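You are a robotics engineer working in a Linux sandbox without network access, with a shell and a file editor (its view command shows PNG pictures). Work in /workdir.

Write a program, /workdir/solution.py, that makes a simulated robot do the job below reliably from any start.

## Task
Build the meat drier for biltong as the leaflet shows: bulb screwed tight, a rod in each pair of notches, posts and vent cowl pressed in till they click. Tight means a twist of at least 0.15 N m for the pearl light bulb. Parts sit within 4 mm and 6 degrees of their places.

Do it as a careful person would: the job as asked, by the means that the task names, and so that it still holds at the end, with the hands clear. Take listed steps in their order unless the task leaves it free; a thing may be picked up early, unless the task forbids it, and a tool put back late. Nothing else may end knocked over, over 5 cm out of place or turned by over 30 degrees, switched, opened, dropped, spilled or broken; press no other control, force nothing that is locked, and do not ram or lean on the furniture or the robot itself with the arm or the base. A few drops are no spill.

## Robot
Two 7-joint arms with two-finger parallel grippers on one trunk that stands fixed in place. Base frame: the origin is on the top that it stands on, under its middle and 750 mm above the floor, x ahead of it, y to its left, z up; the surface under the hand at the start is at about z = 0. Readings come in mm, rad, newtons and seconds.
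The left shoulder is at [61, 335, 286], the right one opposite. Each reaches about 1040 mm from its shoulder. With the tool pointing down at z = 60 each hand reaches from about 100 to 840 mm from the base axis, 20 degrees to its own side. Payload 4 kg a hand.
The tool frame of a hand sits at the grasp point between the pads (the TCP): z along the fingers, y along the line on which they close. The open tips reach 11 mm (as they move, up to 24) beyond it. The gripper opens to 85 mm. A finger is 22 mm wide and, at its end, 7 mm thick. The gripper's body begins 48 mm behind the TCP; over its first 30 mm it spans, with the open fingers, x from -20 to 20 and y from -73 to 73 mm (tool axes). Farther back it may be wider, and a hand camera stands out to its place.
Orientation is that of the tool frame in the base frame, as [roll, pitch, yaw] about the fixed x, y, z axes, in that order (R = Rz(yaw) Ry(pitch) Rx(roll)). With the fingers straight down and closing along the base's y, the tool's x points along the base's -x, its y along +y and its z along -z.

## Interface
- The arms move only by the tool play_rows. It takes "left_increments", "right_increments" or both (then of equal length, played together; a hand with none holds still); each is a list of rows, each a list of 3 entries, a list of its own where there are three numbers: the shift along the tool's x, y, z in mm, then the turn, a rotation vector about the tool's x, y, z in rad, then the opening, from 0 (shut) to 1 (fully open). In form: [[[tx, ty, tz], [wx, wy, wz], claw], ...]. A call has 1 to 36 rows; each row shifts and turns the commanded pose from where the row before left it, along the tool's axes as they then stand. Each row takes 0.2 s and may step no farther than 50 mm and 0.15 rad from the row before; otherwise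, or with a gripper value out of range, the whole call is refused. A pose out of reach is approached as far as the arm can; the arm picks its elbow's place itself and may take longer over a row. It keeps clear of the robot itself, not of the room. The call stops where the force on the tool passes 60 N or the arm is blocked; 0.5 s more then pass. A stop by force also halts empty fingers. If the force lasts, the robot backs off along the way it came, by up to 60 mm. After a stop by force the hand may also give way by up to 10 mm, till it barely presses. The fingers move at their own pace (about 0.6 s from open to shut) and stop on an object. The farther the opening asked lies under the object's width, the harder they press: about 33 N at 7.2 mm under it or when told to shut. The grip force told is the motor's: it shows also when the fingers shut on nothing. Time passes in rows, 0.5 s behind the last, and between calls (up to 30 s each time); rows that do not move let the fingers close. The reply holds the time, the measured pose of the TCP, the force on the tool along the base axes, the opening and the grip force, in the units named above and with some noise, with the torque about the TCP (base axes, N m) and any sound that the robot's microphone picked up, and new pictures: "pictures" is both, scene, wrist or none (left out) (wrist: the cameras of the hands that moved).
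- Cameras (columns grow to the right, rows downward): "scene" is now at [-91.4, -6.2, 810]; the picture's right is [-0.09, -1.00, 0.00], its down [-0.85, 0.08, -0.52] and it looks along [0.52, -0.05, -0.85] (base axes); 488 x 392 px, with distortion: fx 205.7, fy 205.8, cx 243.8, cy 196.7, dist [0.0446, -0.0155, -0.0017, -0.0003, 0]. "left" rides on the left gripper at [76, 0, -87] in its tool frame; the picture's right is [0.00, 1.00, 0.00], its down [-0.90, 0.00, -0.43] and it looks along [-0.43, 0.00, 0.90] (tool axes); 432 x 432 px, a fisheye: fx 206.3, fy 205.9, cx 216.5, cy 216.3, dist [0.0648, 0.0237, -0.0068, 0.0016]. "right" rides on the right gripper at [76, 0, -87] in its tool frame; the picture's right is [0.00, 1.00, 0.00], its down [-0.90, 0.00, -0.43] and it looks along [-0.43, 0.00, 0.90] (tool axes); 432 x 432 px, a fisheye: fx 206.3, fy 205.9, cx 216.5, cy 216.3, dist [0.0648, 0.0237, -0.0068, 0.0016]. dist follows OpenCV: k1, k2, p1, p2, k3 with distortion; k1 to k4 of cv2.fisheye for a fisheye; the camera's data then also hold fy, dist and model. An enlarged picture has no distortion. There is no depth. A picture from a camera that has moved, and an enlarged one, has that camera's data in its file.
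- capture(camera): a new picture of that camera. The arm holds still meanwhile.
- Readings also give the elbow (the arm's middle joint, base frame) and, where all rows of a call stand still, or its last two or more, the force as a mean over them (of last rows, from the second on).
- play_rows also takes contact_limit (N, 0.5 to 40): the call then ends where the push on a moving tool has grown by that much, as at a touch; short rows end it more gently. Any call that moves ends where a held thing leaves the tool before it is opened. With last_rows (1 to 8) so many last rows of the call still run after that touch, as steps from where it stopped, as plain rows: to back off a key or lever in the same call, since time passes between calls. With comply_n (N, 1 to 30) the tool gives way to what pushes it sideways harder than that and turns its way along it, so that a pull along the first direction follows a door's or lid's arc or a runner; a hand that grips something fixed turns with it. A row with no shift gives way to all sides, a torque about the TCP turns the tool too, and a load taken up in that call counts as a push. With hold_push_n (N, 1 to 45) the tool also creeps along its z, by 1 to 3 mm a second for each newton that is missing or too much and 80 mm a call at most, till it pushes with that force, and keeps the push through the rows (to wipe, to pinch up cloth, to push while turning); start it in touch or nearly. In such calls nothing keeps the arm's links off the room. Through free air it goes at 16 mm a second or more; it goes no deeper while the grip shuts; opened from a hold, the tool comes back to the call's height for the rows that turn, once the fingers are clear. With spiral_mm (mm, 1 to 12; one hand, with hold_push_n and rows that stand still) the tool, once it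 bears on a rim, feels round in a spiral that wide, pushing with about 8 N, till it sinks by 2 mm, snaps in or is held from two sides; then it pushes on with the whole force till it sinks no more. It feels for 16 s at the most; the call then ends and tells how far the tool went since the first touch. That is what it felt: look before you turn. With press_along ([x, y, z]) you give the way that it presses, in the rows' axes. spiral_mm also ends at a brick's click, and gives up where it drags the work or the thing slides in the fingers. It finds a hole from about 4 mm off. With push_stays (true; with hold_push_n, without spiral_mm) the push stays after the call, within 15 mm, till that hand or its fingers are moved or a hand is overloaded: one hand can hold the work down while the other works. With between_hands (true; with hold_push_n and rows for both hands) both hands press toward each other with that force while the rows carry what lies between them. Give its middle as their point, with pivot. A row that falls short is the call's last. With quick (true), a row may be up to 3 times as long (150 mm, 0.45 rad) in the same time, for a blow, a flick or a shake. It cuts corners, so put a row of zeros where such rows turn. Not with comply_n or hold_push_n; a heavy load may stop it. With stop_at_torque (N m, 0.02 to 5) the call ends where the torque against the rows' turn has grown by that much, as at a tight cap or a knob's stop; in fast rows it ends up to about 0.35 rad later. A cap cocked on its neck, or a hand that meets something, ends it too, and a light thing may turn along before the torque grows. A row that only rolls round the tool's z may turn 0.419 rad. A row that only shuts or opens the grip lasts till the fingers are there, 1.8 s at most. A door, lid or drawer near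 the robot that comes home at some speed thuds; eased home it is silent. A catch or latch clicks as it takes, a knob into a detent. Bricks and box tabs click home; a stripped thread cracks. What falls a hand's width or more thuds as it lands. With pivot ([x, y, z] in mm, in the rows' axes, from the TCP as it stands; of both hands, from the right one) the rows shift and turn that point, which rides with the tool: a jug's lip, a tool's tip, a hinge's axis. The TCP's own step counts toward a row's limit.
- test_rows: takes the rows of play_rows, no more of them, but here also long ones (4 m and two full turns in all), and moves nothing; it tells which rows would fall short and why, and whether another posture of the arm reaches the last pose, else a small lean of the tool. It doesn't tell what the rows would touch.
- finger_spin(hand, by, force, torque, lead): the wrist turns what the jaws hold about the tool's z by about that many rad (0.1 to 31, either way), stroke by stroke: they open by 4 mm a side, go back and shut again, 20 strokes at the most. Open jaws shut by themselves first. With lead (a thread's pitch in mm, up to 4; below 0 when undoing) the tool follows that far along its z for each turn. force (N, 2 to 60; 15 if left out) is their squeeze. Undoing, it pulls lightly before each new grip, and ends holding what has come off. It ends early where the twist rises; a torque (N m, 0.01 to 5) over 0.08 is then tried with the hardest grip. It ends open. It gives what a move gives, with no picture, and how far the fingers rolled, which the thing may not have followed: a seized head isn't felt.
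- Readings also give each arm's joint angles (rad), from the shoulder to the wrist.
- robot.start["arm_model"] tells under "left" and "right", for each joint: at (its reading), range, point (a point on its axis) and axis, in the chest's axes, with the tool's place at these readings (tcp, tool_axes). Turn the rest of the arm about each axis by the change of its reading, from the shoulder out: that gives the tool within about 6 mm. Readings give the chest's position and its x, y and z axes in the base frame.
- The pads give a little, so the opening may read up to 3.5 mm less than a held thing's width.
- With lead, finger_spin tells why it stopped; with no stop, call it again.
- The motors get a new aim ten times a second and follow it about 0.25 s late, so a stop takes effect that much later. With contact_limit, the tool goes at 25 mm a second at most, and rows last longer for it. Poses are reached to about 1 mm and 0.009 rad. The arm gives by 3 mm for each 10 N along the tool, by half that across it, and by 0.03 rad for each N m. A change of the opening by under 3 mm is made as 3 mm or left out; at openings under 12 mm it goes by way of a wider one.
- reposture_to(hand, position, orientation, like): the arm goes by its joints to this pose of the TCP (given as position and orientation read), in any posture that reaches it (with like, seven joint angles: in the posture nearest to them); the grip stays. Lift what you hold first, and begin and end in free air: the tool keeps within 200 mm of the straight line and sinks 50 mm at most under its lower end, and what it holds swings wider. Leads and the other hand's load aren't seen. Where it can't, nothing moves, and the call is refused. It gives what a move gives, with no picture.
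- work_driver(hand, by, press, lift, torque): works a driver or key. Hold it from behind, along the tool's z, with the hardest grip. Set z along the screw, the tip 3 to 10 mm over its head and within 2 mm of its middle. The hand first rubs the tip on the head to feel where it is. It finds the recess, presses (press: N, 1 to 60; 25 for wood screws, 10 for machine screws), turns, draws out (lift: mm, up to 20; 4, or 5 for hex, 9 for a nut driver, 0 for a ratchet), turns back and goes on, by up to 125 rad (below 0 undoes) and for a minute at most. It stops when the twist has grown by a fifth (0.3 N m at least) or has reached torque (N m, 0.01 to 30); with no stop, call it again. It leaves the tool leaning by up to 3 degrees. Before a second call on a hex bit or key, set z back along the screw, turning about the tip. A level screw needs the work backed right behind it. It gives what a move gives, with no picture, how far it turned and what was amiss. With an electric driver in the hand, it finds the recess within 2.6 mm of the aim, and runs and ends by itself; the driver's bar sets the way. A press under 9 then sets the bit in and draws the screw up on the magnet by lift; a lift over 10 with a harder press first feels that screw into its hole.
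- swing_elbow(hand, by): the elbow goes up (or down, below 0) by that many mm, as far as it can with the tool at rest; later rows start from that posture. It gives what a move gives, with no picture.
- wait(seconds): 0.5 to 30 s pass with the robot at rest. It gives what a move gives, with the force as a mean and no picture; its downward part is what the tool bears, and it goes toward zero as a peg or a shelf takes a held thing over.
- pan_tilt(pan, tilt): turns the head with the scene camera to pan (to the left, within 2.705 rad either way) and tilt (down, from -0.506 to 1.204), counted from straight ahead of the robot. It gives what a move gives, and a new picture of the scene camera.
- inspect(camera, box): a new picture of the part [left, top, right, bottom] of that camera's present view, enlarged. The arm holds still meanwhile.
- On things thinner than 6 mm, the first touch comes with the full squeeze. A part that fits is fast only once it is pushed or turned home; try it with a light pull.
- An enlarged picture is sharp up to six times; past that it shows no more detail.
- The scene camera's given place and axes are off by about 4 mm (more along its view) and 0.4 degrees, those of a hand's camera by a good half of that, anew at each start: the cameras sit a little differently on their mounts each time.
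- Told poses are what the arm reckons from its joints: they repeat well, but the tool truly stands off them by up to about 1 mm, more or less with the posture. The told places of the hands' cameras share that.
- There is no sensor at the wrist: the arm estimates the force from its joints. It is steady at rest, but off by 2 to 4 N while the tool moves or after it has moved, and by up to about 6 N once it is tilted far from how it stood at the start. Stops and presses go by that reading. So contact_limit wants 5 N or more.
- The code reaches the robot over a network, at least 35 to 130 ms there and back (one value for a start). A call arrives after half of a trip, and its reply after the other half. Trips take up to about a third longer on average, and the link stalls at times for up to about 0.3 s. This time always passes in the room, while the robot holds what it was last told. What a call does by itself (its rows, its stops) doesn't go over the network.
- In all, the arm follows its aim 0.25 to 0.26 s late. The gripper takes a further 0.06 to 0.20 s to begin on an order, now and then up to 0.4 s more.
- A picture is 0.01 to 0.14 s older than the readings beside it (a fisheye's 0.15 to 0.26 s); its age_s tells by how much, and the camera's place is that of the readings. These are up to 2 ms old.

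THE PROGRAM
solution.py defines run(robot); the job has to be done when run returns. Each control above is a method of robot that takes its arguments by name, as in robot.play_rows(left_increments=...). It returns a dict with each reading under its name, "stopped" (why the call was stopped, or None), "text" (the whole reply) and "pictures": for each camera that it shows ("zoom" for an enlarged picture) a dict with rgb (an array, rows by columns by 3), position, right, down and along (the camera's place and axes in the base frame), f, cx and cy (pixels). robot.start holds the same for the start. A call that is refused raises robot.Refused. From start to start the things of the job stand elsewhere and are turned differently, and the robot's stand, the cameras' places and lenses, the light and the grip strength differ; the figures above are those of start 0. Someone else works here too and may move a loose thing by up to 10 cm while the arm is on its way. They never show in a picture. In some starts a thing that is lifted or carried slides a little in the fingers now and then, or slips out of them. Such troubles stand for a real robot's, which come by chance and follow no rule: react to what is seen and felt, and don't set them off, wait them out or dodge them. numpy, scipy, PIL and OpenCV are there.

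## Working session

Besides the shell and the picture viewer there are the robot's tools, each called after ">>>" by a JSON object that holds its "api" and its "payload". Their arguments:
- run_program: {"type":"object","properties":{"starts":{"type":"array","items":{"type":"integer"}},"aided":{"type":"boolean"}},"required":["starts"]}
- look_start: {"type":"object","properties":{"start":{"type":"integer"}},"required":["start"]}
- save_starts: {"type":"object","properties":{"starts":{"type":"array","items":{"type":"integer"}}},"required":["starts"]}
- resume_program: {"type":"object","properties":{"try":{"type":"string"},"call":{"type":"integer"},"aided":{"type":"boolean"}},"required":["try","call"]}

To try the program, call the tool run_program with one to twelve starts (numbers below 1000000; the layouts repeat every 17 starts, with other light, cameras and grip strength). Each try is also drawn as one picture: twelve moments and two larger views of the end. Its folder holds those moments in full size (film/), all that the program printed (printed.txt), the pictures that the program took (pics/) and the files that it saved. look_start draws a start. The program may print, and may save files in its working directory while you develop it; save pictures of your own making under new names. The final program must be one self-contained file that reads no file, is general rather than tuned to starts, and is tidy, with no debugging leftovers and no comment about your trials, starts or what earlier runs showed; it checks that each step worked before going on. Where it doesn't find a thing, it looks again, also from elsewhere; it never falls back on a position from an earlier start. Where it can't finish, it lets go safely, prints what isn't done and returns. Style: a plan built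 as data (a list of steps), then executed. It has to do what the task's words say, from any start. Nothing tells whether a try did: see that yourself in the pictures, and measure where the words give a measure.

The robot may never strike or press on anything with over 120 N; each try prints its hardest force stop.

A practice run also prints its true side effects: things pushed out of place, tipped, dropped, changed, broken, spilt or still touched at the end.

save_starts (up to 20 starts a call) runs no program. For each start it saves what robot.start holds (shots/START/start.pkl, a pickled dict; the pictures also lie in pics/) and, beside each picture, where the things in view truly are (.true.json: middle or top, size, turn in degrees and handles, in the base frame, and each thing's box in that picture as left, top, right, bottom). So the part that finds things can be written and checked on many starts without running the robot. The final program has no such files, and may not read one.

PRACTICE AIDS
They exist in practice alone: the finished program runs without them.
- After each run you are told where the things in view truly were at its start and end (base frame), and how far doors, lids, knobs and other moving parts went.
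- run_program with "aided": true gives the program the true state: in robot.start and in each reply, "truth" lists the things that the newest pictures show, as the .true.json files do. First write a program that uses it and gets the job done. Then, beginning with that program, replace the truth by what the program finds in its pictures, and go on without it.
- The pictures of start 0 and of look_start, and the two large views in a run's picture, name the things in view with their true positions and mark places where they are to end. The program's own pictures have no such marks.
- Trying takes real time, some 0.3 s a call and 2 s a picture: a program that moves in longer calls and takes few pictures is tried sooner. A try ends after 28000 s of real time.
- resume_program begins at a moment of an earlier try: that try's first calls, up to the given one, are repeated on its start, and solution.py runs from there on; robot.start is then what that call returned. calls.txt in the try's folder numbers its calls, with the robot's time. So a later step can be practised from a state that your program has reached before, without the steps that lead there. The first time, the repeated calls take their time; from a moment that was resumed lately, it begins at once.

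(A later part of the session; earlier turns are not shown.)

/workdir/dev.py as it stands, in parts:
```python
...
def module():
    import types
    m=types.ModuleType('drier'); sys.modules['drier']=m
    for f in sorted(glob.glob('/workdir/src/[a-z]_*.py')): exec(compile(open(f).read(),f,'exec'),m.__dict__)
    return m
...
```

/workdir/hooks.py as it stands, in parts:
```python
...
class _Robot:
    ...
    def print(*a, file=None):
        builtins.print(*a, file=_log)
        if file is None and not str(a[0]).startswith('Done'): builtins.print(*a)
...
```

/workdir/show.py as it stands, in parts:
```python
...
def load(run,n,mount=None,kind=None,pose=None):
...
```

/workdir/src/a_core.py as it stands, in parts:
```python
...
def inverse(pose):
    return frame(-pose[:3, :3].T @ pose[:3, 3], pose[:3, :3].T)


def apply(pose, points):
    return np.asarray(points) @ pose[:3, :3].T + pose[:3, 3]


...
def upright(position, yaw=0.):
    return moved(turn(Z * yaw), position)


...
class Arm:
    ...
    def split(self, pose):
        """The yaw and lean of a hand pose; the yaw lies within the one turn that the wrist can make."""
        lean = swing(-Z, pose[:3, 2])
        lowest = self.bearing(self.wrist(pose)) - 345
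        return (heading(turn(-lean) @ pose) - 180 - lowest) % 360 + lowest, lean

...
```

```bash
cd /workdir && cat src/g_builder.py src/h_plan.py hooks.py mk.py lg.sh show.py
```

```text
# ---------------------------------------------------------------- handling the parts

@dataclass
class Step:
    """One part to build in. Poses are in the base's frame."""
    words: str
    kind: Kind
    seat: np.ndarray            # where the part ends
    entry: float                # how far above its seat it is lined up
    guide: Shape                # what it is lined up by
    fasten: str = None          # the Builder's method that makes it fast
    rise: float = 0             # how far above its seat it may rest until then
    outside: np.ndarray = None  # for a panel, the side of the frame on which it is raised


class Builder(Seeker):
    """Picks the parts up and builds them in."""

    def way_in(self, kind, hold):
        """How far back from a grasp the finger tips are clear of the part."""
        body = apply(inverse(hold), kind.body)
        return finger_tip(kind.gap) + 12 - body[abs(body[:, 0]) < 25, 2].min()

    def grasp_costs(self, part, pose, holds, relief, lift=0):
        """What it costs to hold a part at a pose, for each of some grasps and each turn that leaves it the same."""
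        kind = part.kind
        costs, yaws = np.full((2, len(holds), len(kind.alike)), np.inf)
        for row, hold in enumerate(holds):
            back = shift(0, 0, -self.way_in(kind, hold))
            for column, same in enumerate(kind.alike):
                tool = pose @ same @ hold
                cost = 0
                for hand, opening in ((tool, kind.gap), (tool, kind.width), (tool @ back, kind.gap),
                                      (moved(tool, Z * lift), kind.width)):
                    cost = cost if cost == np.inf else max(cost, self.room(relief, hand, opening))
                if cost < np.inf:
                    yaws[row, column], lean = self.arm.split(tool)
                    costs[row, column] = cost + lean @ lean / 1600 + 4 * abs(tool[2, 1])
        return costs + np.minimum(np.arange(len(holds)), 1)[:, None] * .5, np.where(costs < np.inf, yaws, 0)

    def choose(self, taking, setting):
        """The cheapest grasp with the turns at which the part is taken and set, given the costs of both."""
        (first, first_yaws), (last, last_yaws) = taking, setting
        now = self.arm.split(self.arm.aim)[0]
        total = ((first + abs(first_yaws - now) / 900)[:, :, None] + last[:, None]
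                 + abs(first_yaws[:, :, None] - last_yaws[:, None]) / 200)
        return total.min(), *np.unravel_index(total.argmin(), total.shape)

    def pick(self, part, hold):
        kind = part.kind
        back = shift(0, 0, -self.way_in(kind, hold))
        self.travel(part.pose @ hold @ back)
        self.move(opening=kind.gap, rest=2)
        tilt = min(3, 60 / kind.shape.radius)
        pose, match = self.fit(part, [self.take(self.in_view(part))], (2, 2, .7, tilt, tilt, 0 if kind.round and
                                                                       part.pose[2, 2] > .9 else tilt))
        if match < kind.sure * .7:
            raise Trouble(f'the {kind.name} is no longer where it was')
        part.pose, tool = pose, pose @ hold
        self.place_tool(tool @ back, Z * -back[2, 3])
        if self.move(self.arm.aim @ inverse(back), step=6, contact_limit=10):
            self.move(self.arm.aim @ back)
            raise Trouble(f'the fingers met something on their way to the {kind.name}')
        self.move(opening=max(kind.width - 8, 0), rest=1)
        if abs(self.arm.width - kind.width) > min(3.5, kind.width / 2):
            self.move(opening=kind.gap, rest=1)
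            self.move(self.arm.aim @ back)
            raise Trouble(f'the fingers did not close on the {kind.name}')
        off = inverse(self.arm.pose) @ tool
        self.held, self.grip_width = part, self.arm.width
        self.grip = moved(turn(Y * turn_of(off)[1]), off[:3, 3] * (1, 0, 1)) @ inverse(hold)
        part.pose = self.arm.pose @ self.grip

    def in_view(self, part, margin=8):
        """The corners of a box round a part."""
        return apply(part.pose, corners(part.kind.body.min(0) - margin, part.kind.body.max(0) + margin))

    def place_tool(self, goal, point):
        """Goes to a pose, and makes up for the arm's coarse steps so that a point in the tool frame is right."""
        self.move(goal, step=20, rest=1)
        for _ in range(3):
            miss = apply(goal, point) - apply(self.arm.pose, point)
            if abs(miss[:2]).max() < .55:
                break
            self.move(moved(self.arm.aim, miss * (1, 1, 0)), rest=1)

    def between_pads(self, grip):
        """Whether the held part would touch both pads if it sat in the fingers like that."""
        x, y, z = apply(grip, self.held.kind.body).T
        y = y[(abs(x) < 12) & (z > -15) & (z < 25)]
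        return len(y) > 0 and max(abs(y.max() - self.arm.width / 2), abs(y.min() + self.arm.width / 2)) < 2.5

    def check_grip(self, pictures=()):
        """Looks at the held part and takes up how it now sits in the fingers; returns whether it has slid."""
        part, tool = self.held, self.arm.pose
        box = self.in_view(part)
        pictures = [*pictures, self.take(box), self.take(box, 'scene')]
        pivot, roll = tool @ shift(0, 0, 8), 2 if part.kind is BULB_KIND else .3
        pose, match = self.fit(part, pictures, (1.5, .4, 1.5, roll, max(roll, 1), roll), pivot=pivot)
        tilt = min(20, 700 / part.kind.shape.radius)
        for drop in (8, 28):
            other, better = self.fit(part, pictures, (3, .4, 9, roll, tilt, roll), moved(part.pose, -Z * drop), pivot)
            if better > match + .05 and self.between_pads(inverse(tool) @ other):
                pose, match = other, better
        if match < part.kind.sure / 2:
            return False
        slid = np.linalg.norm(apply(pose, part.kind.body) - apply(part.pose, part.kind.body), axis=1).max() > 4
        part.pose, self.grip = pose, inverse(tool) @ pose
        return slid

    def carry(self, goal):
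        """Takes the held part to a pose, keeping it low."""
        part, relief = self.held, self.relief()
        for _ in range(8):
            cloud = np.vstack([hand_points(round(part.kind.width)), apply(self.grip, part.kind.body[::3])])
            legs = route(self.arm, relief, self.board.pose, cloud, goal @ inverse(self.grip), True)
            for leg in legs:
                self.move(*leg, step=25, rest=1)
                if leg is legs[-1]:
                    return
                if self.check_grip():
                    break
        raise Trouble(f'the {part.kind.name} keeps sliding in the fingers')

    def bring(self, step, seat):
        """Takes the held part to above its seat. A panel goes up outside the frame, leaning towards it."""
        part, above = self.held, moved(seat, Z * step.entry)
        if np.linalg.norm(offset(part.kind, part.pose, seat)[0][:2]) < 8:
            self.move(moved(self.arm.aim, Z * (above[2, 3] - part.pose[2, 3])), step=15)
        elif step.outside is None:
            self.carry(above)
        else:
            outside = self.base.pose[:3, :3] @ step.outside
            self.carry(moved(seat, 35 * outside + 10 * Z))
            self.check_grip()
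            leaning = frame(seat[:3, 3] + 35 * outside, (turn(np.cross(outside, Z) * 5) @ seat)[:3, :3])
            for height in (10, step.entry + 5):
                self.move(moved(leaning, Z * height) @ inverse(self.grip), step=25, rest=1)
            if self.check_grip():
                self.move(moved(leaning, Z * height) @ inverse(self.grip), step=25)
            self.move(above @ inverse(self.grip), step=25, rest=1)

    def locate_base(self, guide, pictures):
        """Refines the base's pose by a shape in its frame, and with it those of the parts that are built in."""
        pose, match = self.fit(self.base, pictures, (2, 2, .5, 0, 0, .8), shape=guide)
        if match > .3:
            change = pose @ inverse(self.base.pose)
            for thing in self.things:
                if thing is self.base or thing.seat is not None:
                    thing.pose = change @ thing.pose
        return match > .3

    def line_up(self, step, same):
        """Holds the part right above its seat, as the cameras show both."""
        part = self.held
        body = part.kind.body
        lowest = body[apply(step.seat @ same, body)[:, 2] < apply(step.seat @ same, body)[:, 2].min() + 6]
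        eye = apply(self.arm.pose, self.hand_camera[:3, 3])
        nearest = min(apply(part.pose, lowest), key=lambda point: np.linalg.norm(point - eye))
        pictures = [self.take(nearest + corners([-16] * 3, [16] * 3))]
        if step.guide:
            box = apply(self.base.pose, step.guide.marks[:, 0])
            pictures.append(self.take(box))
            self.locate_base(step.guide, pictures)
            scene = self.take(np.vstack([box, self.in_view(part)]), 'scene')
            self.sight_in(scene, step.guide, self.base.pose, .4)
            pictures.append(scene)
        self.check_grip(pictures)
        above = moved(self.base.pose @ step.seat @ same, Z * step.entry)
        self.place_tool(above @ inverse(self.grip), apply(self.grip, lowest.mean(0)))

    def height(self, step):
        """How far the held part is above its seat."""
        return offset(step.kind, self.held.pose, self.base.pose @ step.seat)[0][2]

    def insert(self, step, same):
        """Lowers the held part into its seat by feel."""
        for _ in range(3):
            self.line_up(step, same)
            for end, pace, limit in ((step.entry - 25, 3, 7), (12, 8, 15), (-4, 3, 9)):
                way = self.height(step) - max(end, -4)
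                if way > 0 and self.move(moved(self.arm.aim, -Z * way), step=pace, contact_limit=limit):
                    break
            if self.height(step) < step.rise + 2:
                return
            self.move(moved(self.arm.aim, Z * (step.entry - self.height(step))), step=10, rest=1)
        raise Trouble(f'the {step.kind.name} does not go in')

    def press(self, step):
        self.move(rest=9, hold_push_n=25)
        return 'snap' in self.arm.said or 'click' in self.arm.said

    def screw(self, step):
        part, self.held = self.held, None
        for _ in range(3):
            self.arm.call('finger_spin', by=20, force=15, torque=.25, lead=3.6)
            if self.arm.reply['stopped'] or 'torque asked for' in self.arm.reply['text']:
                break
        self.held, part.pose = part, self.arm.pose @ self.grip
        return 'torque asked for' in self.arm.reply['text']

    def release(self):
        part, self.held = self.held, None
        self.move(opening=part.kind.gap, rest=1)
        self.move(self.arm.aim @ shift(0, 0, -self.way_in(part.kind, inverse(self.grip))), step=20)

    def set_down(self):
        """Puts the held part down on what is under it."""
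        way = self.relief().gap(apply(self.held.pose, self.held.kind.body), 2)
        self.move(moved(self.arm.aim, -Z * (way + 4)), step=4, contact_limit=7)
        self.release()

    def handle(self, step, part):
        """Takes a part from where it is to its seat and makes it fast if the grasp allows; returns whether it is."""
        kind, seat, relief = part.kind, self.base.pose @ step.seat, self.relief(part)
        miss, tilt = offset(kind, part.pose, seat)
        resting = step.fasten and np.linalg.norm(miss[:2]) < 5 and tilt < 12 and miss[2] < step.rise + 3
        holds = kind.grasps[:1] if resting else kind.grasps
        if resting:
            part.pose = moved(seat, Z * miss[2] + miss * (1, 1, 0))
        setting = self.grasp_costs(part, seat, holds, relief, step.entry)
        cost, index, first, last = self.choose(self.grasp_costs(part, part.pose, holds, relief, 25), setting)
        if cost == np.inf:
            raise Trouble(f'the hand has no room at the {kind.name}')
        part.pose = part.pose @ kind.alike[first]
        self.pick(part, holds[index])
        self.arm.said = ''
        if not resting:
            self.bring(step, seat @ kind.alike[last])
            self.insert(step, kind.alike[last])
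        fast = not step.fasten or (angle(self.arm.pose[:3, 2], -Z) < 4 and getattr(self, step.fasten)(step))
        self.release()
        return fast

    def build(self, step):
        """Does one step, over again where it goes wrong, until the part is seen in its seat."""
        part = next(thing for thing in self.things if thing.kind is step.kind and thing.seat is None)
        fast = not step.fasten
        for _ in range(9):
            try:
                if not self.confirm(part):
                    self.seek(part)
                if np.linalg.norm((part.middle - self.base.middle)[:2]) < 130:
                    self.locate_base(step.guide or BASE, self.pictures)
                miss, tilt = offset(part.kind, part.pose, self.base.pose @ step.seat)
                if fast and np.linalg.norm(miss) < 3 and tilt < 4:
                    part.seat = step.seat
                    return
                fast = not step.fasten
                fast = self.handle(step, part)
            except Trouble as trouble:
                print(f'{step.words}: {trouble}')
                self.recover()
        raise Lost(f'the {part.kind.name} could not be built in')

    def recover(self):
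        """Lets go of what is held and lifts the hand."""
        if self.held:
            self.set_down()
        self.move(moved(self.arm.aim, Z * 30), rest=1)
# ---------------------------------------------------------------- the plan

PLAN = [
    Step('screw in the bulb', BULB_KIND, shift(0, 0, 55.5), 25, BASE, 'screw', 8),
    Step('set the guard over the bulb', GUARD_KIND, shift(), 84, BASE),
    *(Step(f'press in post {number}', POST_KIND, shift(x, y, -HOLE_DEPTH), HOLE_DEPTH + 5, BASE, 'press', 8)
      for number, (x, y) in enumerate(HOLES, 1)),
    *(Step(f'slide in end panel {number}', END_KIND, upright(90 * side, 90), 205, FRAME, outside=side)
      for number, side in enumerate((X, -X), 1)),
    *(Step(f'slide in clear pane {number}', PANE_KIND, frame(60 * side), 205, FRAME, outside=side)
      for number, side in enumerate((Y, -Y), 1)),
    *(Step(f'lay rod {number} in its notches', ROD_KIND, shift(0, y) @ tipped(90, PANEL_HEIGHT - NOTCH_DEPTH + 4), 30,
           FRAME) for number, y in enumerate(NOTCHES, 1)),
    Step('set the lid on the posts', LID_KIND, shift(0, 0, LID_LEVEL), 15, None),
    Step('press in the vent cowl', COWL_KIND, shift(0, 0, LID_LEVEL + 23), 16, TOP, 'press', 8),
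]


def run(robot):
    builder, steps = Builder(robot), list(PLAN)
    try:
        builder.get_ready()
        builder.find_all()
        while steps:
            builder.build(steps[0])
            print(f'Done: {steps.pop(0).words}')
    except (Trouble, Lost, robot.Refused) as problem:
        print(f'Stopped, because {problem}. Not done: {"; ".join(step.words for step in steps)}')

# ======== development hooks
import sys as _sys, time as _time, pickle as _pickle, os as _os, traceback as _tb
np.set_printoptions(precision=1, suppress=True, linewidth=200)
_OPT = dict(%OPT%)
_S = dict(calls=0, pics=0, truth={}, t=0, depth=0, t0=_time.time())
_log = None
def _say(*a):
    print(f"{_S['calls']:4d} {_S['t']:6.1f}", ' ' * _S['depth'], *a, file=_log)
_B = upright((484.7, -94.9, 0), 135)
def _uv(p): return apply(inverse(_B), p)
def _pose(p): return f"{_uv(p[:3,3])} z{np.round(inverse(_B)[:3,:3]@p[:3,2],2).tolist()} h{heading(p)-135:.1f}"
_NAMES = {'bulb':'pearl light bulb','guard':'bulb guard','post':'corner post','end panel':'end panel','pane':'clear side pane','rod':'hanging rod','lid':'drier lid','cowl':'vent cowl','base':'drier base'}
def _err(kind, pose):
    T = _S['truth'].get(_NAMES.get(kind.name))
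    if not T: return ''
    c = apply(pose, (kind.body.min(0) + kind.body.max(0)) / 2)
    t = min(T, key=lambda t: np.linalg.norm(c - t['centre']))
    return f"ERR{inverse(_B)[:3,:3]@(c - t['centre'])} tilt{t.get('tilt')}"
class _Robot:
    def __init__(s, r): s.r = r; s.start = r.start; s.Refused = r.Refused
    def __getattr__(s, n):
        def f(**k):
            r = getattr(s.r, n)(**k); _S['calls'] += 1; _S['t'] = r.get('t', _S['t'])
            if r.get('truth'):
                T = {}
                for t in r['truth']: T.setdefault(t['name'], []).append(t)
                _S['truth'].update(T)
            if n not in ('capture', 'inspect'):
                text = r['text']; heard = [l for l in text.split('\n') if 'heard' in l or 'rolled' in l or 'strokes' in l or 'short' in l]
                opts = {a: b for a, b in k.items() if 'increments' not in a and a not in ('hand','position','orientation','like')}
                rows = len(k.get('right_increments', []))
                if _OPT.get('moves', 1) or r['stopped'] or heard:
                    _say('.', n[:4], rows, opts or '', _uv(r['right_position']), 'w%.1f' % r['right_grip_width'], 'F', np.round(r['right_wrist_force']).astype(int).tolist(), r['stopped'] or '', *heard)
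            return r
        return f
def _wrap(cls, name, show=lambda s, r, *a, **k: '', before=None):
    old = getattr(cls, name)
    def new(s, *a, **k):
        if before: _say('>', name, before(s, *a, **k))
        _S['depth'] += 1; t = _time.process_time()
        try: r = old(s, *a, **k)
        finally: _S['depth'] -= 1
        x = show(s, r, *a, **k)
        if x is not None: _say('<', name, x, '(%.0fs)' % (_time.process_time() - t))
        return r
    setattr(cls, name, new)
def _taken(s, r, *a, **k):
    _S['pics'] += 1; r.number = _S['pics']
    if _OPT.get('keep', 1):
        d = dict(r.data); d['rgb'] = cv2.imencode('.jpg', d['rgb'], [cv2.IMWRITE_JPEG_QUALITY, 95])[1]
        _pickle.dump(dict(data=d, mount=r.mount.copy(), boxes=r.arm_boxes, tool=s.arm.pose, truth=_S['truth'], things=[(t.kind.name, t.pose) for t in s.things]), open(f'k{r.number:03d}.pkl', 'wb'))
_wrap(Seeker, 'take', _taken)
def _fitted(s, r, thing, pictures, doubt, pose=None, pivot=None, shape=None):
    sn = next(n for n, v in globals().items() if v is (shape or thing.kind.shape))
    _pickle.dump(dict(call=_S['calls'], shape=sn, kind=thing.kind.name, guess=thing.pose if pose is None else pose, pose=r[0], q=r[1], doubt=doubt, pivot=pivot, pics=[p.number for p in pictures], mounts=[p.mount.copy() for p in pictures]), open('fits.pkl', 'ab'))
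    _S['fits'] = _S.get('fits', 0) + 1
    return f"#{_S['fits']-1} {sn} q{r[1]:.2f} {_pose(r[0])} {_err(thing.kind, r[0])}"
_wrap(Seeker, 'fit', _fitted)
_wrap(Seeker, 'calibrate', lambda s, r, *a: f"{np.round(s.lenses['right'].mount,2).tolist()} {_pose(s.base.pose)}")
_wrap(Seeker, 'sight_in', lambda s, r, *a: f"{np.round(s.lenses['scene'].mount,2).tolist()}")
_wrap(Seeker, 'detect', lambda s, r, t, *a: f"{t.kind.name} {r} {_pose(t.pose)} {_err(t.kind, t.pose)}")
_wrap(Seeker, 'seek', before=lambda s, t: t.kind.name)
_wrap(Builder, 'choose', lambda s, r, *a: str(np.round(r, 1).tolist()))
_wrap(Builder, 'check_grip', lambda s, r, *a: f"{'SLID' if r else ''} grip {s.grip[:3,3]} {turn_of(s.grip @ s.held.kind.grasps[0])}")
_wrap(Builder, 'insert', lambda s, r, step, *a: f"height {s.height(step):.1f}", lambda s, *a: '')
_wrap(Builder, 'press', lambda s, r, step: f"{r} height {s.height(step):.1f}")
_wrap(Builder, 'screw', lambda s, r, step: f"{r} height {s.height(step):.1f}")
for _n in ('pick', 'bring', 'release', 'recover'): _wrap(Builder, _n, lambda *a, **k: None, lambda *a, **k: '')
def _state(s):
    return dict(things=[(t.kind.name, t.pose, t.seat) for t in s.things], mounts={c: l.mount for c, l in s.lenses.items()}, hand_camera=s.hand_camera, lenses={c: l.data for c, l in s.lenses.items()}, aim=s.arm.aim, opening=s.arm.opening, start=s.robot.start, calls=_S['calls'])
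def _begin(s, step):
    n = [p is step for p in PLAN].index(True)
    _pickle.dump(dict(_state(s), step=n), open(f'state{n:02d}.pkl', 'wb'))
    return f"==================== {n} {step.words} real {_time.time()-_S['t0']:.0f}s"
def _built(s, r, step):
    p = [t for t in s.things if t.seat is step.seat][0]; m, t = offset(p.kind, p.pose, s.base.pose @ step.seat)
    return f"DONE {step.words} miss {m} tilt {t:.1f}"
_wrap(Builder, 'build', _built, _begin)
_run = run
def run(robot):
    global _log, print, PLAN
    _log = open('log.txt', 'w', buffering=1)
    robot = _Robot(robot)
    import builtins
    def print(*a, file=None):
        builtins.print(*a, file=_log)
        if file is None and not str(a[0]).startswith('Done'): builtins.print(*a)
    try:
        if _OPT.get('resume'):
            st = _pickle.load(open(_OPT['resume'], 'rb')); now = robot.start; robot.start = st['start']; _S['calls'] = st['calls']
            def ready(s):
                kinds = {k.name: k for k in globals().values() if isinstance(k, Kind)}
                s.things = [Thing(kinds[n], p, seat) for n, p, seat in st['things']]
                s.board, s.base = s.things[:2]; s.unseen = 0
                for c in s.lenses: s.lenses[c].mount[:] = st['mounts'][c]
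                s.arm.read(robot.wait(seconds=.5)); s.arm.aim = s.arm.pose; s.arm.opening = st['opening']
            Builder.get_ready = ready; Builder.find_all = lambda s: None
            old = Builder.build
            Builder.build = lambda s, step: old(s, step) if [p is step for p in PLAN].index(True) >= st['step'] else None
        if _OPT.get('until') is not None: PLAN = PLAN[:_OPT['until']]
        _run(robot)
    except Exception:
        print(_tb.format_exc())
    print(f"real {_time.time()-_S['t0']:.0f}s cpu {_time.process_time():.0f}s calls {_S['calls']} pics {_S['pics']}")
import sys,dev
s=dev.build()
if len(sys.argv)>1 and sys.argv[1]=='final': pass
else: s+=open('/workdir/hooks.py').read().replace('%OPT%',','.join(sys.argv[1:]))
open('/workdir/solution.py','w').write(s)
compile(s,'solution.py','exec'); print(len(s.split('\n')),'lines')
#!/bin/bash
# lg.sh run [from-pattern]: the log without plain moves
f=$(ls -d /workdir/runs/$1*|head -1)/log.txt
sed -n "/${2:-build}/,\$p" $f | grep -v "\. play [0-9]*  \[.*\] $" | sed 's/ (0s)//; s/  */ /g' | cut -c1-170
import dev,pickle,sys,mont,cv2,numpy as np
m=dev.module()
def fits(run):
    F=[]
    with open(f'{run}/fits.pkl','rb') as f:
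        while True:
            try: F.append(pickle.load(f))
            except EOFError: return F
def load(run,n,mount=None,kind=None,pose=None):
    k=pickle.load(open(f'{run}/k{n:03d}.pkl','rb')); d=k['data']; d['rgb']=cv2.imdecode(d['rgb'],1)
    p=m.Picture(d,k['mount'] if mount is None else mount,k['boxes']); p.tool=k['tool']; p.truth=k['truth']; p.things=k['things']; p.number=n
    if kind:
        K={x.name:x for x in m.__dict__.values() if isinstance(x,m.Kind)}
        own=min((i for i,t in enumerate(p.things) if t[0]==kind),key=lambda i:np.linalg.norm(p.things[i][1][:3,3]-pose[:3,3]),default=-1)
        for i,(nm,ps) in enumerate(p.things):
            if K[nm].solid and i!=own: e=np.array(K[nm].solid); p.boxes=p.boxes+[(ps@m.shift(*e.mean(0)),(e[1]-e[0])/2)]
    return p
def pics(run,f): return [load(run,n,mo,f['kind'],f['guess']) for n,mo in zip(f['pics'],f['mounts'])]
def folder(r):
    import glob
    return r if '/' in r else sorted(glob.glob(f'/workdir/runs/{r}'+('' if '_' in r else '*')))[0]
if __name__=='__main__':
    run=folder(sys.argv[1]); F=fits(run); ims=[]
    for a in sys.argv[2:]:
        if a[0]=='p': p=load(run,int(a[1:])); ims.append(dev.draw(p,[],450)); cv2.putText(ims[-1],a,(3,14),0,.5,(0,255,255)); continue
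        f=F[int(a)]
        for p in pics(run,f)[-5:]:
            ims.append(dev.draw(p,[(getattr(m,f['shape']),f['pose'])],450)); cv2.putText(ims[-1],f"#{a} p{p.number} q{f['q']:.2f}",(3,14),0,.5,(0,255,255))
    mont.mont(ims,cols=min(4,len(ims)),size=450)
```

```bash
cd /workdir && cat dev.py mont.py; ls runs; ls runs/019*|head -30; cat shots/2/pics/000_scene.true.json | head -c 2500
```

```text
import sys,pickle,json,glob,os
import numpy as np, cv2
def build(files=None):
    files=files or sorted(glob.glob('/workdir/src/[a-z]_*.py'))
    return '\n\n'.join(open(f).read() for f in files)
def module():
    import types
    m=types.ModuleType('drier'); sys.modules['drier']=m
    for f in sorted(glob.glob('/workdir/src/[a-z]_*.py')): exec(compile(open(f).read(),f,'exec'),m.__dict__)
    return m
def pic(d,mount=None,hand=True):
    import drier as m
    from lib0 import Rot
    if isinstance(d,str): d=pickle.load(open(d if d.endswith('.pkl') else d+'.pkl','rb'))
    tool=d['tool'] if 'tool' in d else m.frame(d['tcp'],d['R'])
    p=m.Picture(d,np.zeros(6) if mount is None else mount,[(tool@a,h) for a,h in m.hand_boxes(d['width'])] if hand else ())
    p.tool=tool; return p
def draw(p,items,size=None,crop=None,gain=1.2):
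    import drier as m
    im=np.clip(p.rgb[...,::-1]*gain,0,255).astype(np.uint8); o=np.zeros(2); k=1
    if crop is not None:
        c,r=crop; c=p.project(np.array(c,float)); r=r*p.scale(np.array(crop[0],float)); o=c-r; k=size/(2*r)
    elif size: k=size/im.shape[1]
    if size: im=cv2.warpAffine(im,np.array([[k,0,-o[0]*k],[0,k,-o[1]*k]]),(size,size),flags=cv2.INTER_CUBIC)
    im=np.ascontiguousarray(im)
    for shape,pose in items:
        s=shape.sample(p,pose,160)
        if s is None: continue
        for q in (p.project(m.apply(pose,s[0]))-o)*k: cv2.circle(im,(int(round(q[0]*8)),int(round(q[1]*8))),7,(0,255,0),-1,cv2.LINE_AA,3)
    return im
def surveys():
    for f in sorted(glob.glob('/workdir/runs/01[67]_start*/survey.pkl')):
        D=pickle.load(open(f,'rb')); T={}
        for t in D['truth']: T.setdefault(t['name'],{})[tuple(np.round(np.array(t['centre'])/5))]=t
        yield int(f.split('start')[1].split('/')[0]),D,{k:list(v.values()) for k,v in T.items()}
import cv2,numpy as np,sys,glob
def mont(files,out='v/a.png',cols=3,size=500,rot=False,label=True):
    ims=[]
    for f in files:
        im=cv2.imread(f) if isinstance(f,str) else f
        if rot: im=im[::-1,::-1]
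        s=size/max(im.shape[:2])
        im=cv2.resize(im,None,fx=s,fy=s,interpolation=cv2.INTER_CUBIC if s>1 else cv2.INTER_AREA)
        c=np.zeros((size,size,3),np.uint8); c[:im.shape[0],:im.shape[1]]=im[:size,:size]
        if label and isinstance(f,str): cv2.putText(c,f.split('/')[-1][:-4],(3,14),0,0.5,(0,255,255),1)
        ims.append(c)
    while len(ims)%cols: ims.append(ims[0]*0)
    cv2.imwrite(out,np.vstack([np.hstack(ims[i:i+cols]) for i in range(0,len(ims),cols)]))
if __name__=='__main__':
    mont(sys.argv[3:],cols=int(sys.argv[1]),size=int(sys.argv[2]))
002_start0
003_start0
004_start0
005_start0
006_start1
007_start0
008_start0
009_start7
010_start7
011_start1
011_start2
011_start3
011_start4
011_start5
011_start6
012_start1
012_start2
012_start3
012_start4
012_start5
012_start6
013_start2
014_start2
015_start2
016_start18
017_start20
017_start21
017_start22
017_start24
017_start27
017_start28
017_start29
017_start30
017_start32
017_start33
018_start2
019_start2
calls.txt
film
film.png
fits.pkl
k001.pkl
k002.pkl
k003.pkl
k004.pkl
k005.pkl
k006.pkl
k007.pkl
k008.pkl
k009.pkl
k010.pkl
k011.pkl
k012.pkl
k013.pkl
k014.pkl
k015.pkl
k016.pkl
k017.pkl
k018.pkl
k019.pkl
k020.pkl
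k021.pkl
k022.pkl
k023.pkl
k024.pkl
k025.pkl
k026.pkl
{"time_s": 0.0, "things": [{"name": "bulb guard", "centre": [598.0, -371.0, 59.0], "size": [57.0, 57.0, 94.0], "yaw": 135.0, "tilt": 0, "foot_top_z": [12.0, 106.0], "box": [315, 152, 333, 172]}, {"name": "end panel", "centre": [285.0, 19.0, 111.0], "size": [3.0, 110.0, 198.0], "yaw": 135.0, "tilt": 2, "foot_top_z": [12.0, 210.0], "box": [234, 186, 255, 228]}, {"name": "clear side pane", "centre": [203.0, 101.0, 111.0], "size": [3.0, 170.0, 198.0], "yaw": 135.0, "tilt": 2, "foot_top_z": [12.0, 210.0], "box": [204, 200, 237, 250]}, {"name": "end panel", "centre": [246.0, 58.0, 111.0], "size": [3.0, 110.0, 198.0], "yaw": 135.0, "tilt": 2, "foot_top_z": [12.0, 210.0], "box": [223, 194, 244, 236]}, {"name": "clear side pane", "centre": [161.0, 143.0, 111.0], "size": [3.0, 170.0, 198.0], "yaw": 135.0, "tilt": 2, "foot_top_z": [12.0, 210.0], "box": [190, 209, 225, 261]}, {"name": "hanging rod", "centre": [527.0, -52.0, 28.0], "size": [204.0, 8.0, 8.0], "yaw": 135.0, "tilt": 15, "foot_top_z": [23.0, 33.0], "box": [245, 164, 274, 186]}, {"name": "hanging rod", "centre": [557.0, -22.0, 28.0], "size": [204.0, 8.0, 8.0], "yaw": 135.0, "tilt": 15, "foot_top_z": [23.0, 33.0], "box": [239, 160, 269, 181]}, {"name": "hanging rod", "centre": [587.0, 7.0, 28.0], "size": [204.0, 8.0, 8.0], "yaw": 135.0, "tilt": 15, "foot_top_z": [23.0, 33.0], "box": [233, 155, 263, 177]}, {"name": "drier lid", "centre": [741.0, -201.0, 29.0], "size": [224.0, 164.0, 33.0], "yaw": 122.0, "tilt": 0, "foot_top_z": [12.0, 45.0], "box": [262, 130, 312, 164]}, {"name": "pearl light bulb", "centre": [541.0, -279.0, 32.0], "size": [45.0, 45.0, 70.0], "yaw": -64.0, "tilt": 76, "foot_top_z": [0.0, 63.0], "box": [299, 169, 311, 179]}, {"name": "corner post", "centre":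 [410.0, 156.0, 121.0], "size": [20.0, 20.0, 218.0], "yaw": 135.0, "tilt": 0, "foot_top_z": [12.0, 230.0], "box": [207, 162, 219, 195]}, {"name": "corner post", "centre": [370.0, 195.0, 121.0], "size": [20.0, 20.0, 218.0], "yaw": 135.0, "tilt": 0, "foot_top_z": [12.0, 230.0], "box": [195, 170, 210, 202]}, {"name": "corner post", "centre": [331.0, 235.0, 121.0], "size": [20.0, 20.0, 218.0], "yaw": 135.0, "tilt": 0, "foot_top_z": [12.0, 230.0], "box": [182, 177, 200, 210]}, {"name": "corner post", "centre": [291.0, 274.0, 121.0], "size": [20.0, 20.0, 218.0], "yaw": 135.0, "tilt": 0, "foot_top_z": [12.0, 230.0], "box": [169, 186, 190, 217]}, {"name": "vent cowl", "centre": [687.0, -403.0, 28.0], "size": [56.0, 56.0, 31.0], "yaw": -109.0, "tilt
```

View /workdir/start0/pics/000_scene.png

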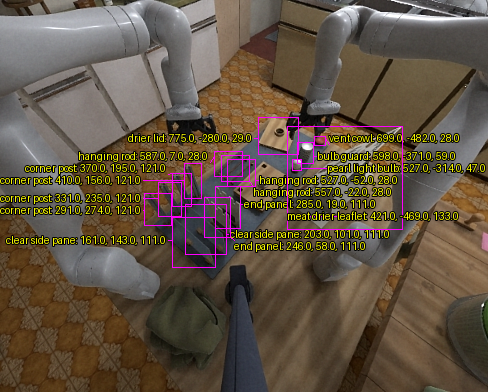

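```bash
cd /workdir && cat > t8.py <<'E'
import dev,json,glob,numpy as np
m=dev.module()
np.set_printoptions(precision=0,suppress=True,linewidth=200)
B=m.upright((484.7,-94.9,0),135); uv=lambda p:m.apply(m.inverse(B),p)
for s in range(17):
    T={}
    for f in glob.glob(f'shots/{s}/pics/*.true.json'):
        for t in json.load(open(f))['things']: T[t['name']]=t
    print(s,' | '.join(f"{n.split()[-1]} {uv(T[n]['centre'])} y{T[n]['yaw']-135:.0f} t{T[n]['tilt']}" for n in ('pearl light bulb','bulb guard','vent cowl','drier lid','meat drier leaflet') if n in T))
print(T.keys())
E
python3 t8.py; ./lg.sh 019 | head -60
```

```text
0 bulb [-185.  125.   47.] y0 t0 | guard [-275.  115.   59.] y0 t0 | cowl [-425.  122.   28.] y-58 t0 | lid [-336.  -74.   29.] y18 t0 | leaflet [-219.  310.  133.] y-8 t0
1 bulb [-205.   67.   31.] y-113 t78 | guard [-275.  115.   59.] y0 t0 | cowl [-375.  116.   28.] y0 t0 | lid [-315.  -63.   29.] y-182 t0 | leaflet [-236.  313.  133.] y-5 t0
2 bulb [-170.   90.   32.] y-199 t76 | guard [-275.  115.   59.] y0 t0 | cowl [-361.   75.   28.] y-244 t0 | lid [-256. -106.   29.] y-13 t0 | leaflet [-252.  291.  133.] y-3 t0
3 bulb [ 10. 244.  19.] y-281 t77 | guard [-324.   78.   59.] y-270 t0 | cowl [-413.  111.   28.] y-80 t0 | lid [-315. -103.   29.] y-192 t0
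4 bulb [-192.   51.   31.] y-245 t77 | guard [-275.  115.   59.] y0 t0 | cowl [-456.  100.   22.] y-204 t25 | lid [-317.  -72.   29.] y-89 t0 | leaflet [-227.  291.  133.] y-3 t0
5 bulb [-241.  122.   31.] y-229 t77 | guard [-306.  132.   59.] y-90 t0 | cowl [-455.   94.   22.] y-187 t27 | lid [-300.  -50.   29.] y0 t0
6 bulb [-176.   80.   31.] y-197 t77 | guard [-298.  124.   59.] y-189 t0 | cowl [-414.  107.   28.] y-86 t0 | lid [-300.  -50.   29.] y0 t0 | leaflet [-212.  286.  133.] y0 t0
7 bulb [-185.  125.   47.] y0 t0 | guard [-278.   95.   59.] y-201 t0 | cowl [-407.  115.   28.] y-136 t0 | lid [-300.  -50.   29.] y0 t0 | leaflet [-211.  297.  133.] y-2 t0
8 bulb [-194.   83.   31.] y-56 t77 | guard [-269.   85.   59.] y-288 t0 | cowl [-403.   78.   28.] y-12 t0 | lid [-300.  -50.   29.] y0 t0
9 bulb [-184.   52.   31.] y-104 t77 | guard [-275.  115.   59.] y0 t0 | cowl [-375.  116.   28.] y0 t0 | lid [-339.  -76.   29.] y-103 t0 | leaflet [-220.  279.  133.] y-1 t0
10 bulb [-452.  102.   24.] y-52 t95 | guard [-200.   80.   59.] y-169 t0 | cowl [-303.   89.   28.] y-154 t0 | lid [-300.  -50.   29.] y0 t0 | leaflet [-240.  283.  133.] y-4 t0
11 bulb [-173.   85.   31.] y-117 t77 | guard [-170.  -45.   59.] y-86 t0 | cowl [-399.  124.   28.] y-293 t0 | lid [-353.  -70.   29.] y-167 t0
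12 bulb [ 41. 223.  19.] y-9 t77 | guard [-275.  115.   59.] y0 t0 | cowl [-375.  116.   28.] y0 t0 | lid [-275.  -40.   29.] y-194 t0
13 bulb [-186.  126.   47.] y0 t0 | guard [-311.  130.   59.] y7 t0 | cowl [-461.   61.   16.] y-192 t3 | lid [-272.  -38.   29.] y-163 t0
14 bulb [-169.   51.   31.] y-98 t77 | guard [-284.   97.   59.] y-315 t0 | cowl [-432.  107.   28.] y-21 t0 | lid [-331.  -96.   29.] y-274 t0 | leaflet [-215.  299.  133.] y3 t0
15 bulb [-362.  123.   31.] y-289 t78 | guard [-259.  114.   59.] y-80 t0 | cowl [-456.   78.   22.] y4 t25 | lid [-285. -100.   29.] y-171 t0 | leaflet [-211.  305.  133.] y-4 t0
16 bulb [-146.   83.   31.] y-38 t77 | guard [-294.   83.   59.] y-67 t0 | cowl [-411.  115.   28.] y16 t0 | lid [-300.  -50.   29.] y0 t0 | leaflet [-260.  285.  133.] y1 t0
dict_keys(['bulb guard', 'end panel', 'clear side pane', 'hanging rod', 'drier lid', 'pearl light bulb', 'corner post', 'vent cowl', 'meat drier leaflet'])
 39 89.1 > build ==================== 0 screw in the bulb real 73s
 43 93.2 < fit #45 BULB q0.65 [-156.3 88.4 35.5] z[0.96, -0.11, 0.24] h-12.5 ERR[ 1.7 -0.6 0.5] tilt76
 43 93.2 < choose [inf, 0.0, 0.0, 0.0]
screw in the bulb: the hand has no room at the bulb
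 43 93.2 > recover 
 48 98.7 < fit #46 BULB q0.64 [-156.5 88.8 35.2] z[0.96, -0.11, 0.24] h-4.4 ERR[ 1.4 -0.1 0.2] tilt76
 48 98.7 < choose [inf, 0.0, 0.0, 0.0]
screw in the bulb: the hand has no room at the bulb
 48 98.7 > recover 
 53 104.4 < fit #47 BULB q0.67 [-156.3 88.7 35.6] z[0.96, -0.12, 0.25] h17.8 ERR[ 1.7 -0.2 0.5] tilt76
 53 104.4 < choose [8.8, 19.0, 11.0, 11.0]
 53 104.4 > pick 
 56 112.0 < fit #48 BULB q0.59 [-155.4 88.6 34.8] z[0.97, -0.12, 0.22] h-240.9 ERR[ 2.5 -0.3 0. ] tilt76
 60 117.8 . play 8 {'contact_limit': 10} [-154.9 89.7 41.9] w60.1 F [2, 2, 2] 
 61 118.9 > bring 
 64 120.2 < fit #49 BULB q0.31 [-156. 88.6 68.1] z[0.96, -0.12, 0.25] h-232.8 ERR[ 2. -0.3 1. ] tilt76
 64 120.2 < fit #50 BULB q0.15 [-162.3 86.7 56.1] z[-0.65, -0.08, -0.75] h-25.5 ERR[15.9 -2.7 1.5] tilt76
 64 120.2 < fit #51 BULB q0.04 [-152.9 85.2 37.1] z[0.96, -0.1, 0.25] h-241.7 ERR[ 5.1 -3.9 -30. ] tilt76
 64 120.2 < check_grip grip [-0.1 -0.1 6.7] [ 1.9 -73.7 -2.1]
 67 123.5 < fit #52 BULB q0.32 [-65.7 65.4 105.7] z[0.96, -0.12, 0.25] h-234.3 ERR[1.8 0.6 0.6] tilt76
 67 123.5 < fit #53 BULB q0.04 [-71. 61.8 81.3] z[-0.56, -0.11, -0.82] h-20.5 ERR[ 15.5 -3.2 -10.5] tilt76
 67 123.5 < fit #54 BULB q0.10 [-91.1 79.1 116.3] z[0.49, -0.33, -0.81] h6.9 ERR[-17.8 16.9 24.4] tilt76
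 67 123.5 < check_grip grip [-0.4 -0. 6.7] [ 1.4 -73.7 -1.5]
 70 127.9 < fit #55 BULB q0.33 [-45.4 64.7 125.6] z[0.02, -0.03, 1.0] h-186.9 ERR[ 0.6 -0.5 -0.9] tilt1
 70 127.9 < fit #56 BULB q0.36 [-37.9 63.1 118.9] z[-0.06, 0.05, 1.0] h-191.6 ERR[ 9.1 -3.1 -7.5] tilt1
 70 127.9 < fit #57 BULB q0.27 [-25.5 61.3 108.1] z[-0.55, 0.1, 0.83] h-196.6 ERR[ 27.6 -5.6 -16.2] tilt1
 70 127.9 < check_grip SLID grip [-1.8 0.7 9. ] [ 6.5 -76.3 -6.4]
 73 130.4 < fit #58 BULB q0.34 [-46.9 63.7 129.4] z[-0.01, 0.02, 1.0] h-192.3 ERR[ 0.9 0.6 -0.1] tilt2
 73 130.4 < fit #59 BULB q0.35 [-41.9 61.5 125. ] z[-0.15, -0.0, 0.99] h-194.3 ERR[ 7.7 -1.2 -4.4] tilt2
 73 130.4 < fit #60 BULB q0.34 [-36.6 58.5 120.2] z[-0.47, 0.17, 0.86] h-195.2 ERR[16.9 -6.4 -7.6] tilt2
 73 130.4 < check_grip grip [-0.8 -0. 7.4] [ 7.7 -74.9 -9.3]
 74 132.6 > insert 
 76 132.6 < fit #61 BASE q0.18 [ 2.5 66.3 38.9] z[-0.0, -0.0, 1.0] h0.4 ERR[ 2. 0.7 12.9] tilt0
 77 132.6 < sight_in [1.74, 5.41, 7.86, -0.17, -0.08, 0.11]
 79 132.6 < fit #62 BULB q0.66 [ -3.3 65.8 124.4] z[-0.03, 0.04, 1.0] h-191.3 ERR[ 0.2 0.4 -0.1] tilt2
 79 132.6 < fit #63 BULB q0.67 [ -3.1 66.1 124.9] z[-0.02, 0.04, 1.0] h-190.6 ERR[0.2 0.7 0.4] tilt2
 79 132.6 < fit #64 BULB q0.35 [ 10.8 57.5 111. ] z[-0.27, 0.19, 0.94] h-190.0 ERR[ 17.3 -9.9 -12.8] tilt2
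 79 132.6 < check_grip grip [-1.7 -0.1 6.8] [ 8.1 -73.3 -10.2] (1s)
 83 139.8 . play 8 {'contact_limit': 7} [ -5.4 68.9 106.1] w43.5 F [0, 4, 2] stopped in row 8 (right hand): the force on the tool changed by as much as was asked; the com
 83 139.8 < insert height 7.0 (1s)
 83 139.8 > release 
 89 147.6 < fit #65 BULB q0.66 [ 0.4 65.8 102.7] z[0.01, -0.02, 1.0] h-202.3 ERR[0.6 1.1 0.2] tilt0
 89 147.6 < fit #66 BASE q0.75 [ 0.2 66.3 39. ] z[-0.0, -0.0, 1.0] h0.2 ERR[ 0.5 1.4 13. ] tilt0
 89 147.6 < choose [0.0, 0.0, 10.0, 10.0]
 89 147.6 > pick 
 92 150.8 < fit #67 BULB q0.61 [ -0.2 65.8 103.1] z[0.0, 0.02, 1.0] h-209.8 ERR[0.1 0.7 0.6] tilt0
 94 154.8 . play 9 {'contact_limit': 10} [ 0.1 66.1 105.5] w60.1 F [1, 0, 2] 
 96 216.2 . fing 0 {'by': 20, 'force': 15, 'torque': 0.25, 'lead': 3.6} [ 0.1 66.2 100.1] w63.6 F [0, -1, 1] the twist at the wrist rose to the torque asked for fingers r
 96 216.2 < screw True height 3.3
 96 216.2 > release 
 102 222.6 < fit #68 BULB q0.65 [ 0.3 65.2 96.8] z[-0.07, -0.09, 0.99] h18.8 ERR[1.4 1.4 1.3] tilt0
 102 222.6 < fit #69 BASE q0.84 [ 0.4 65.5 39.9] z[-0.0, -0.0, 1.0] h-0.2 ERR[ 0.7 0.5 13.9] tilt0
 102 222.6 < choose [0.0, 0.0, 2.0, 2.0]
 102 222.6 > pick 
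 105 225.5 < fit #70 BULB q0.60 [ 0.6 65.8 95.7] z[0.02, 0.07, 1.0] h29.7 ERR[0.6 0.1 0.2] tilt0
 107 229.5 . play 9 {'contact_limit': 10} [ 0.8 66.9 97.9] w60.3 F [0, 1, 2] 
 109 242.4 . fing 0 {'by': 20, 'force': 15, 'torque': 0.25, 'lead': 3.6} [-0.4 66.3 98.5] w63.1 F [1, 1, 1] the twist at the wrist rose to the torque asked for fingers ro
 109 242.4 < screw True height 0.5
 109 242.4 > release 
 115 248.8 < fit #71 BULB q0.67 [ 0.1 65.6 96.9] z[-0.06, -0.08, 1.0] h22.3 ERR[1. 1.8 1.5] tilt0
```

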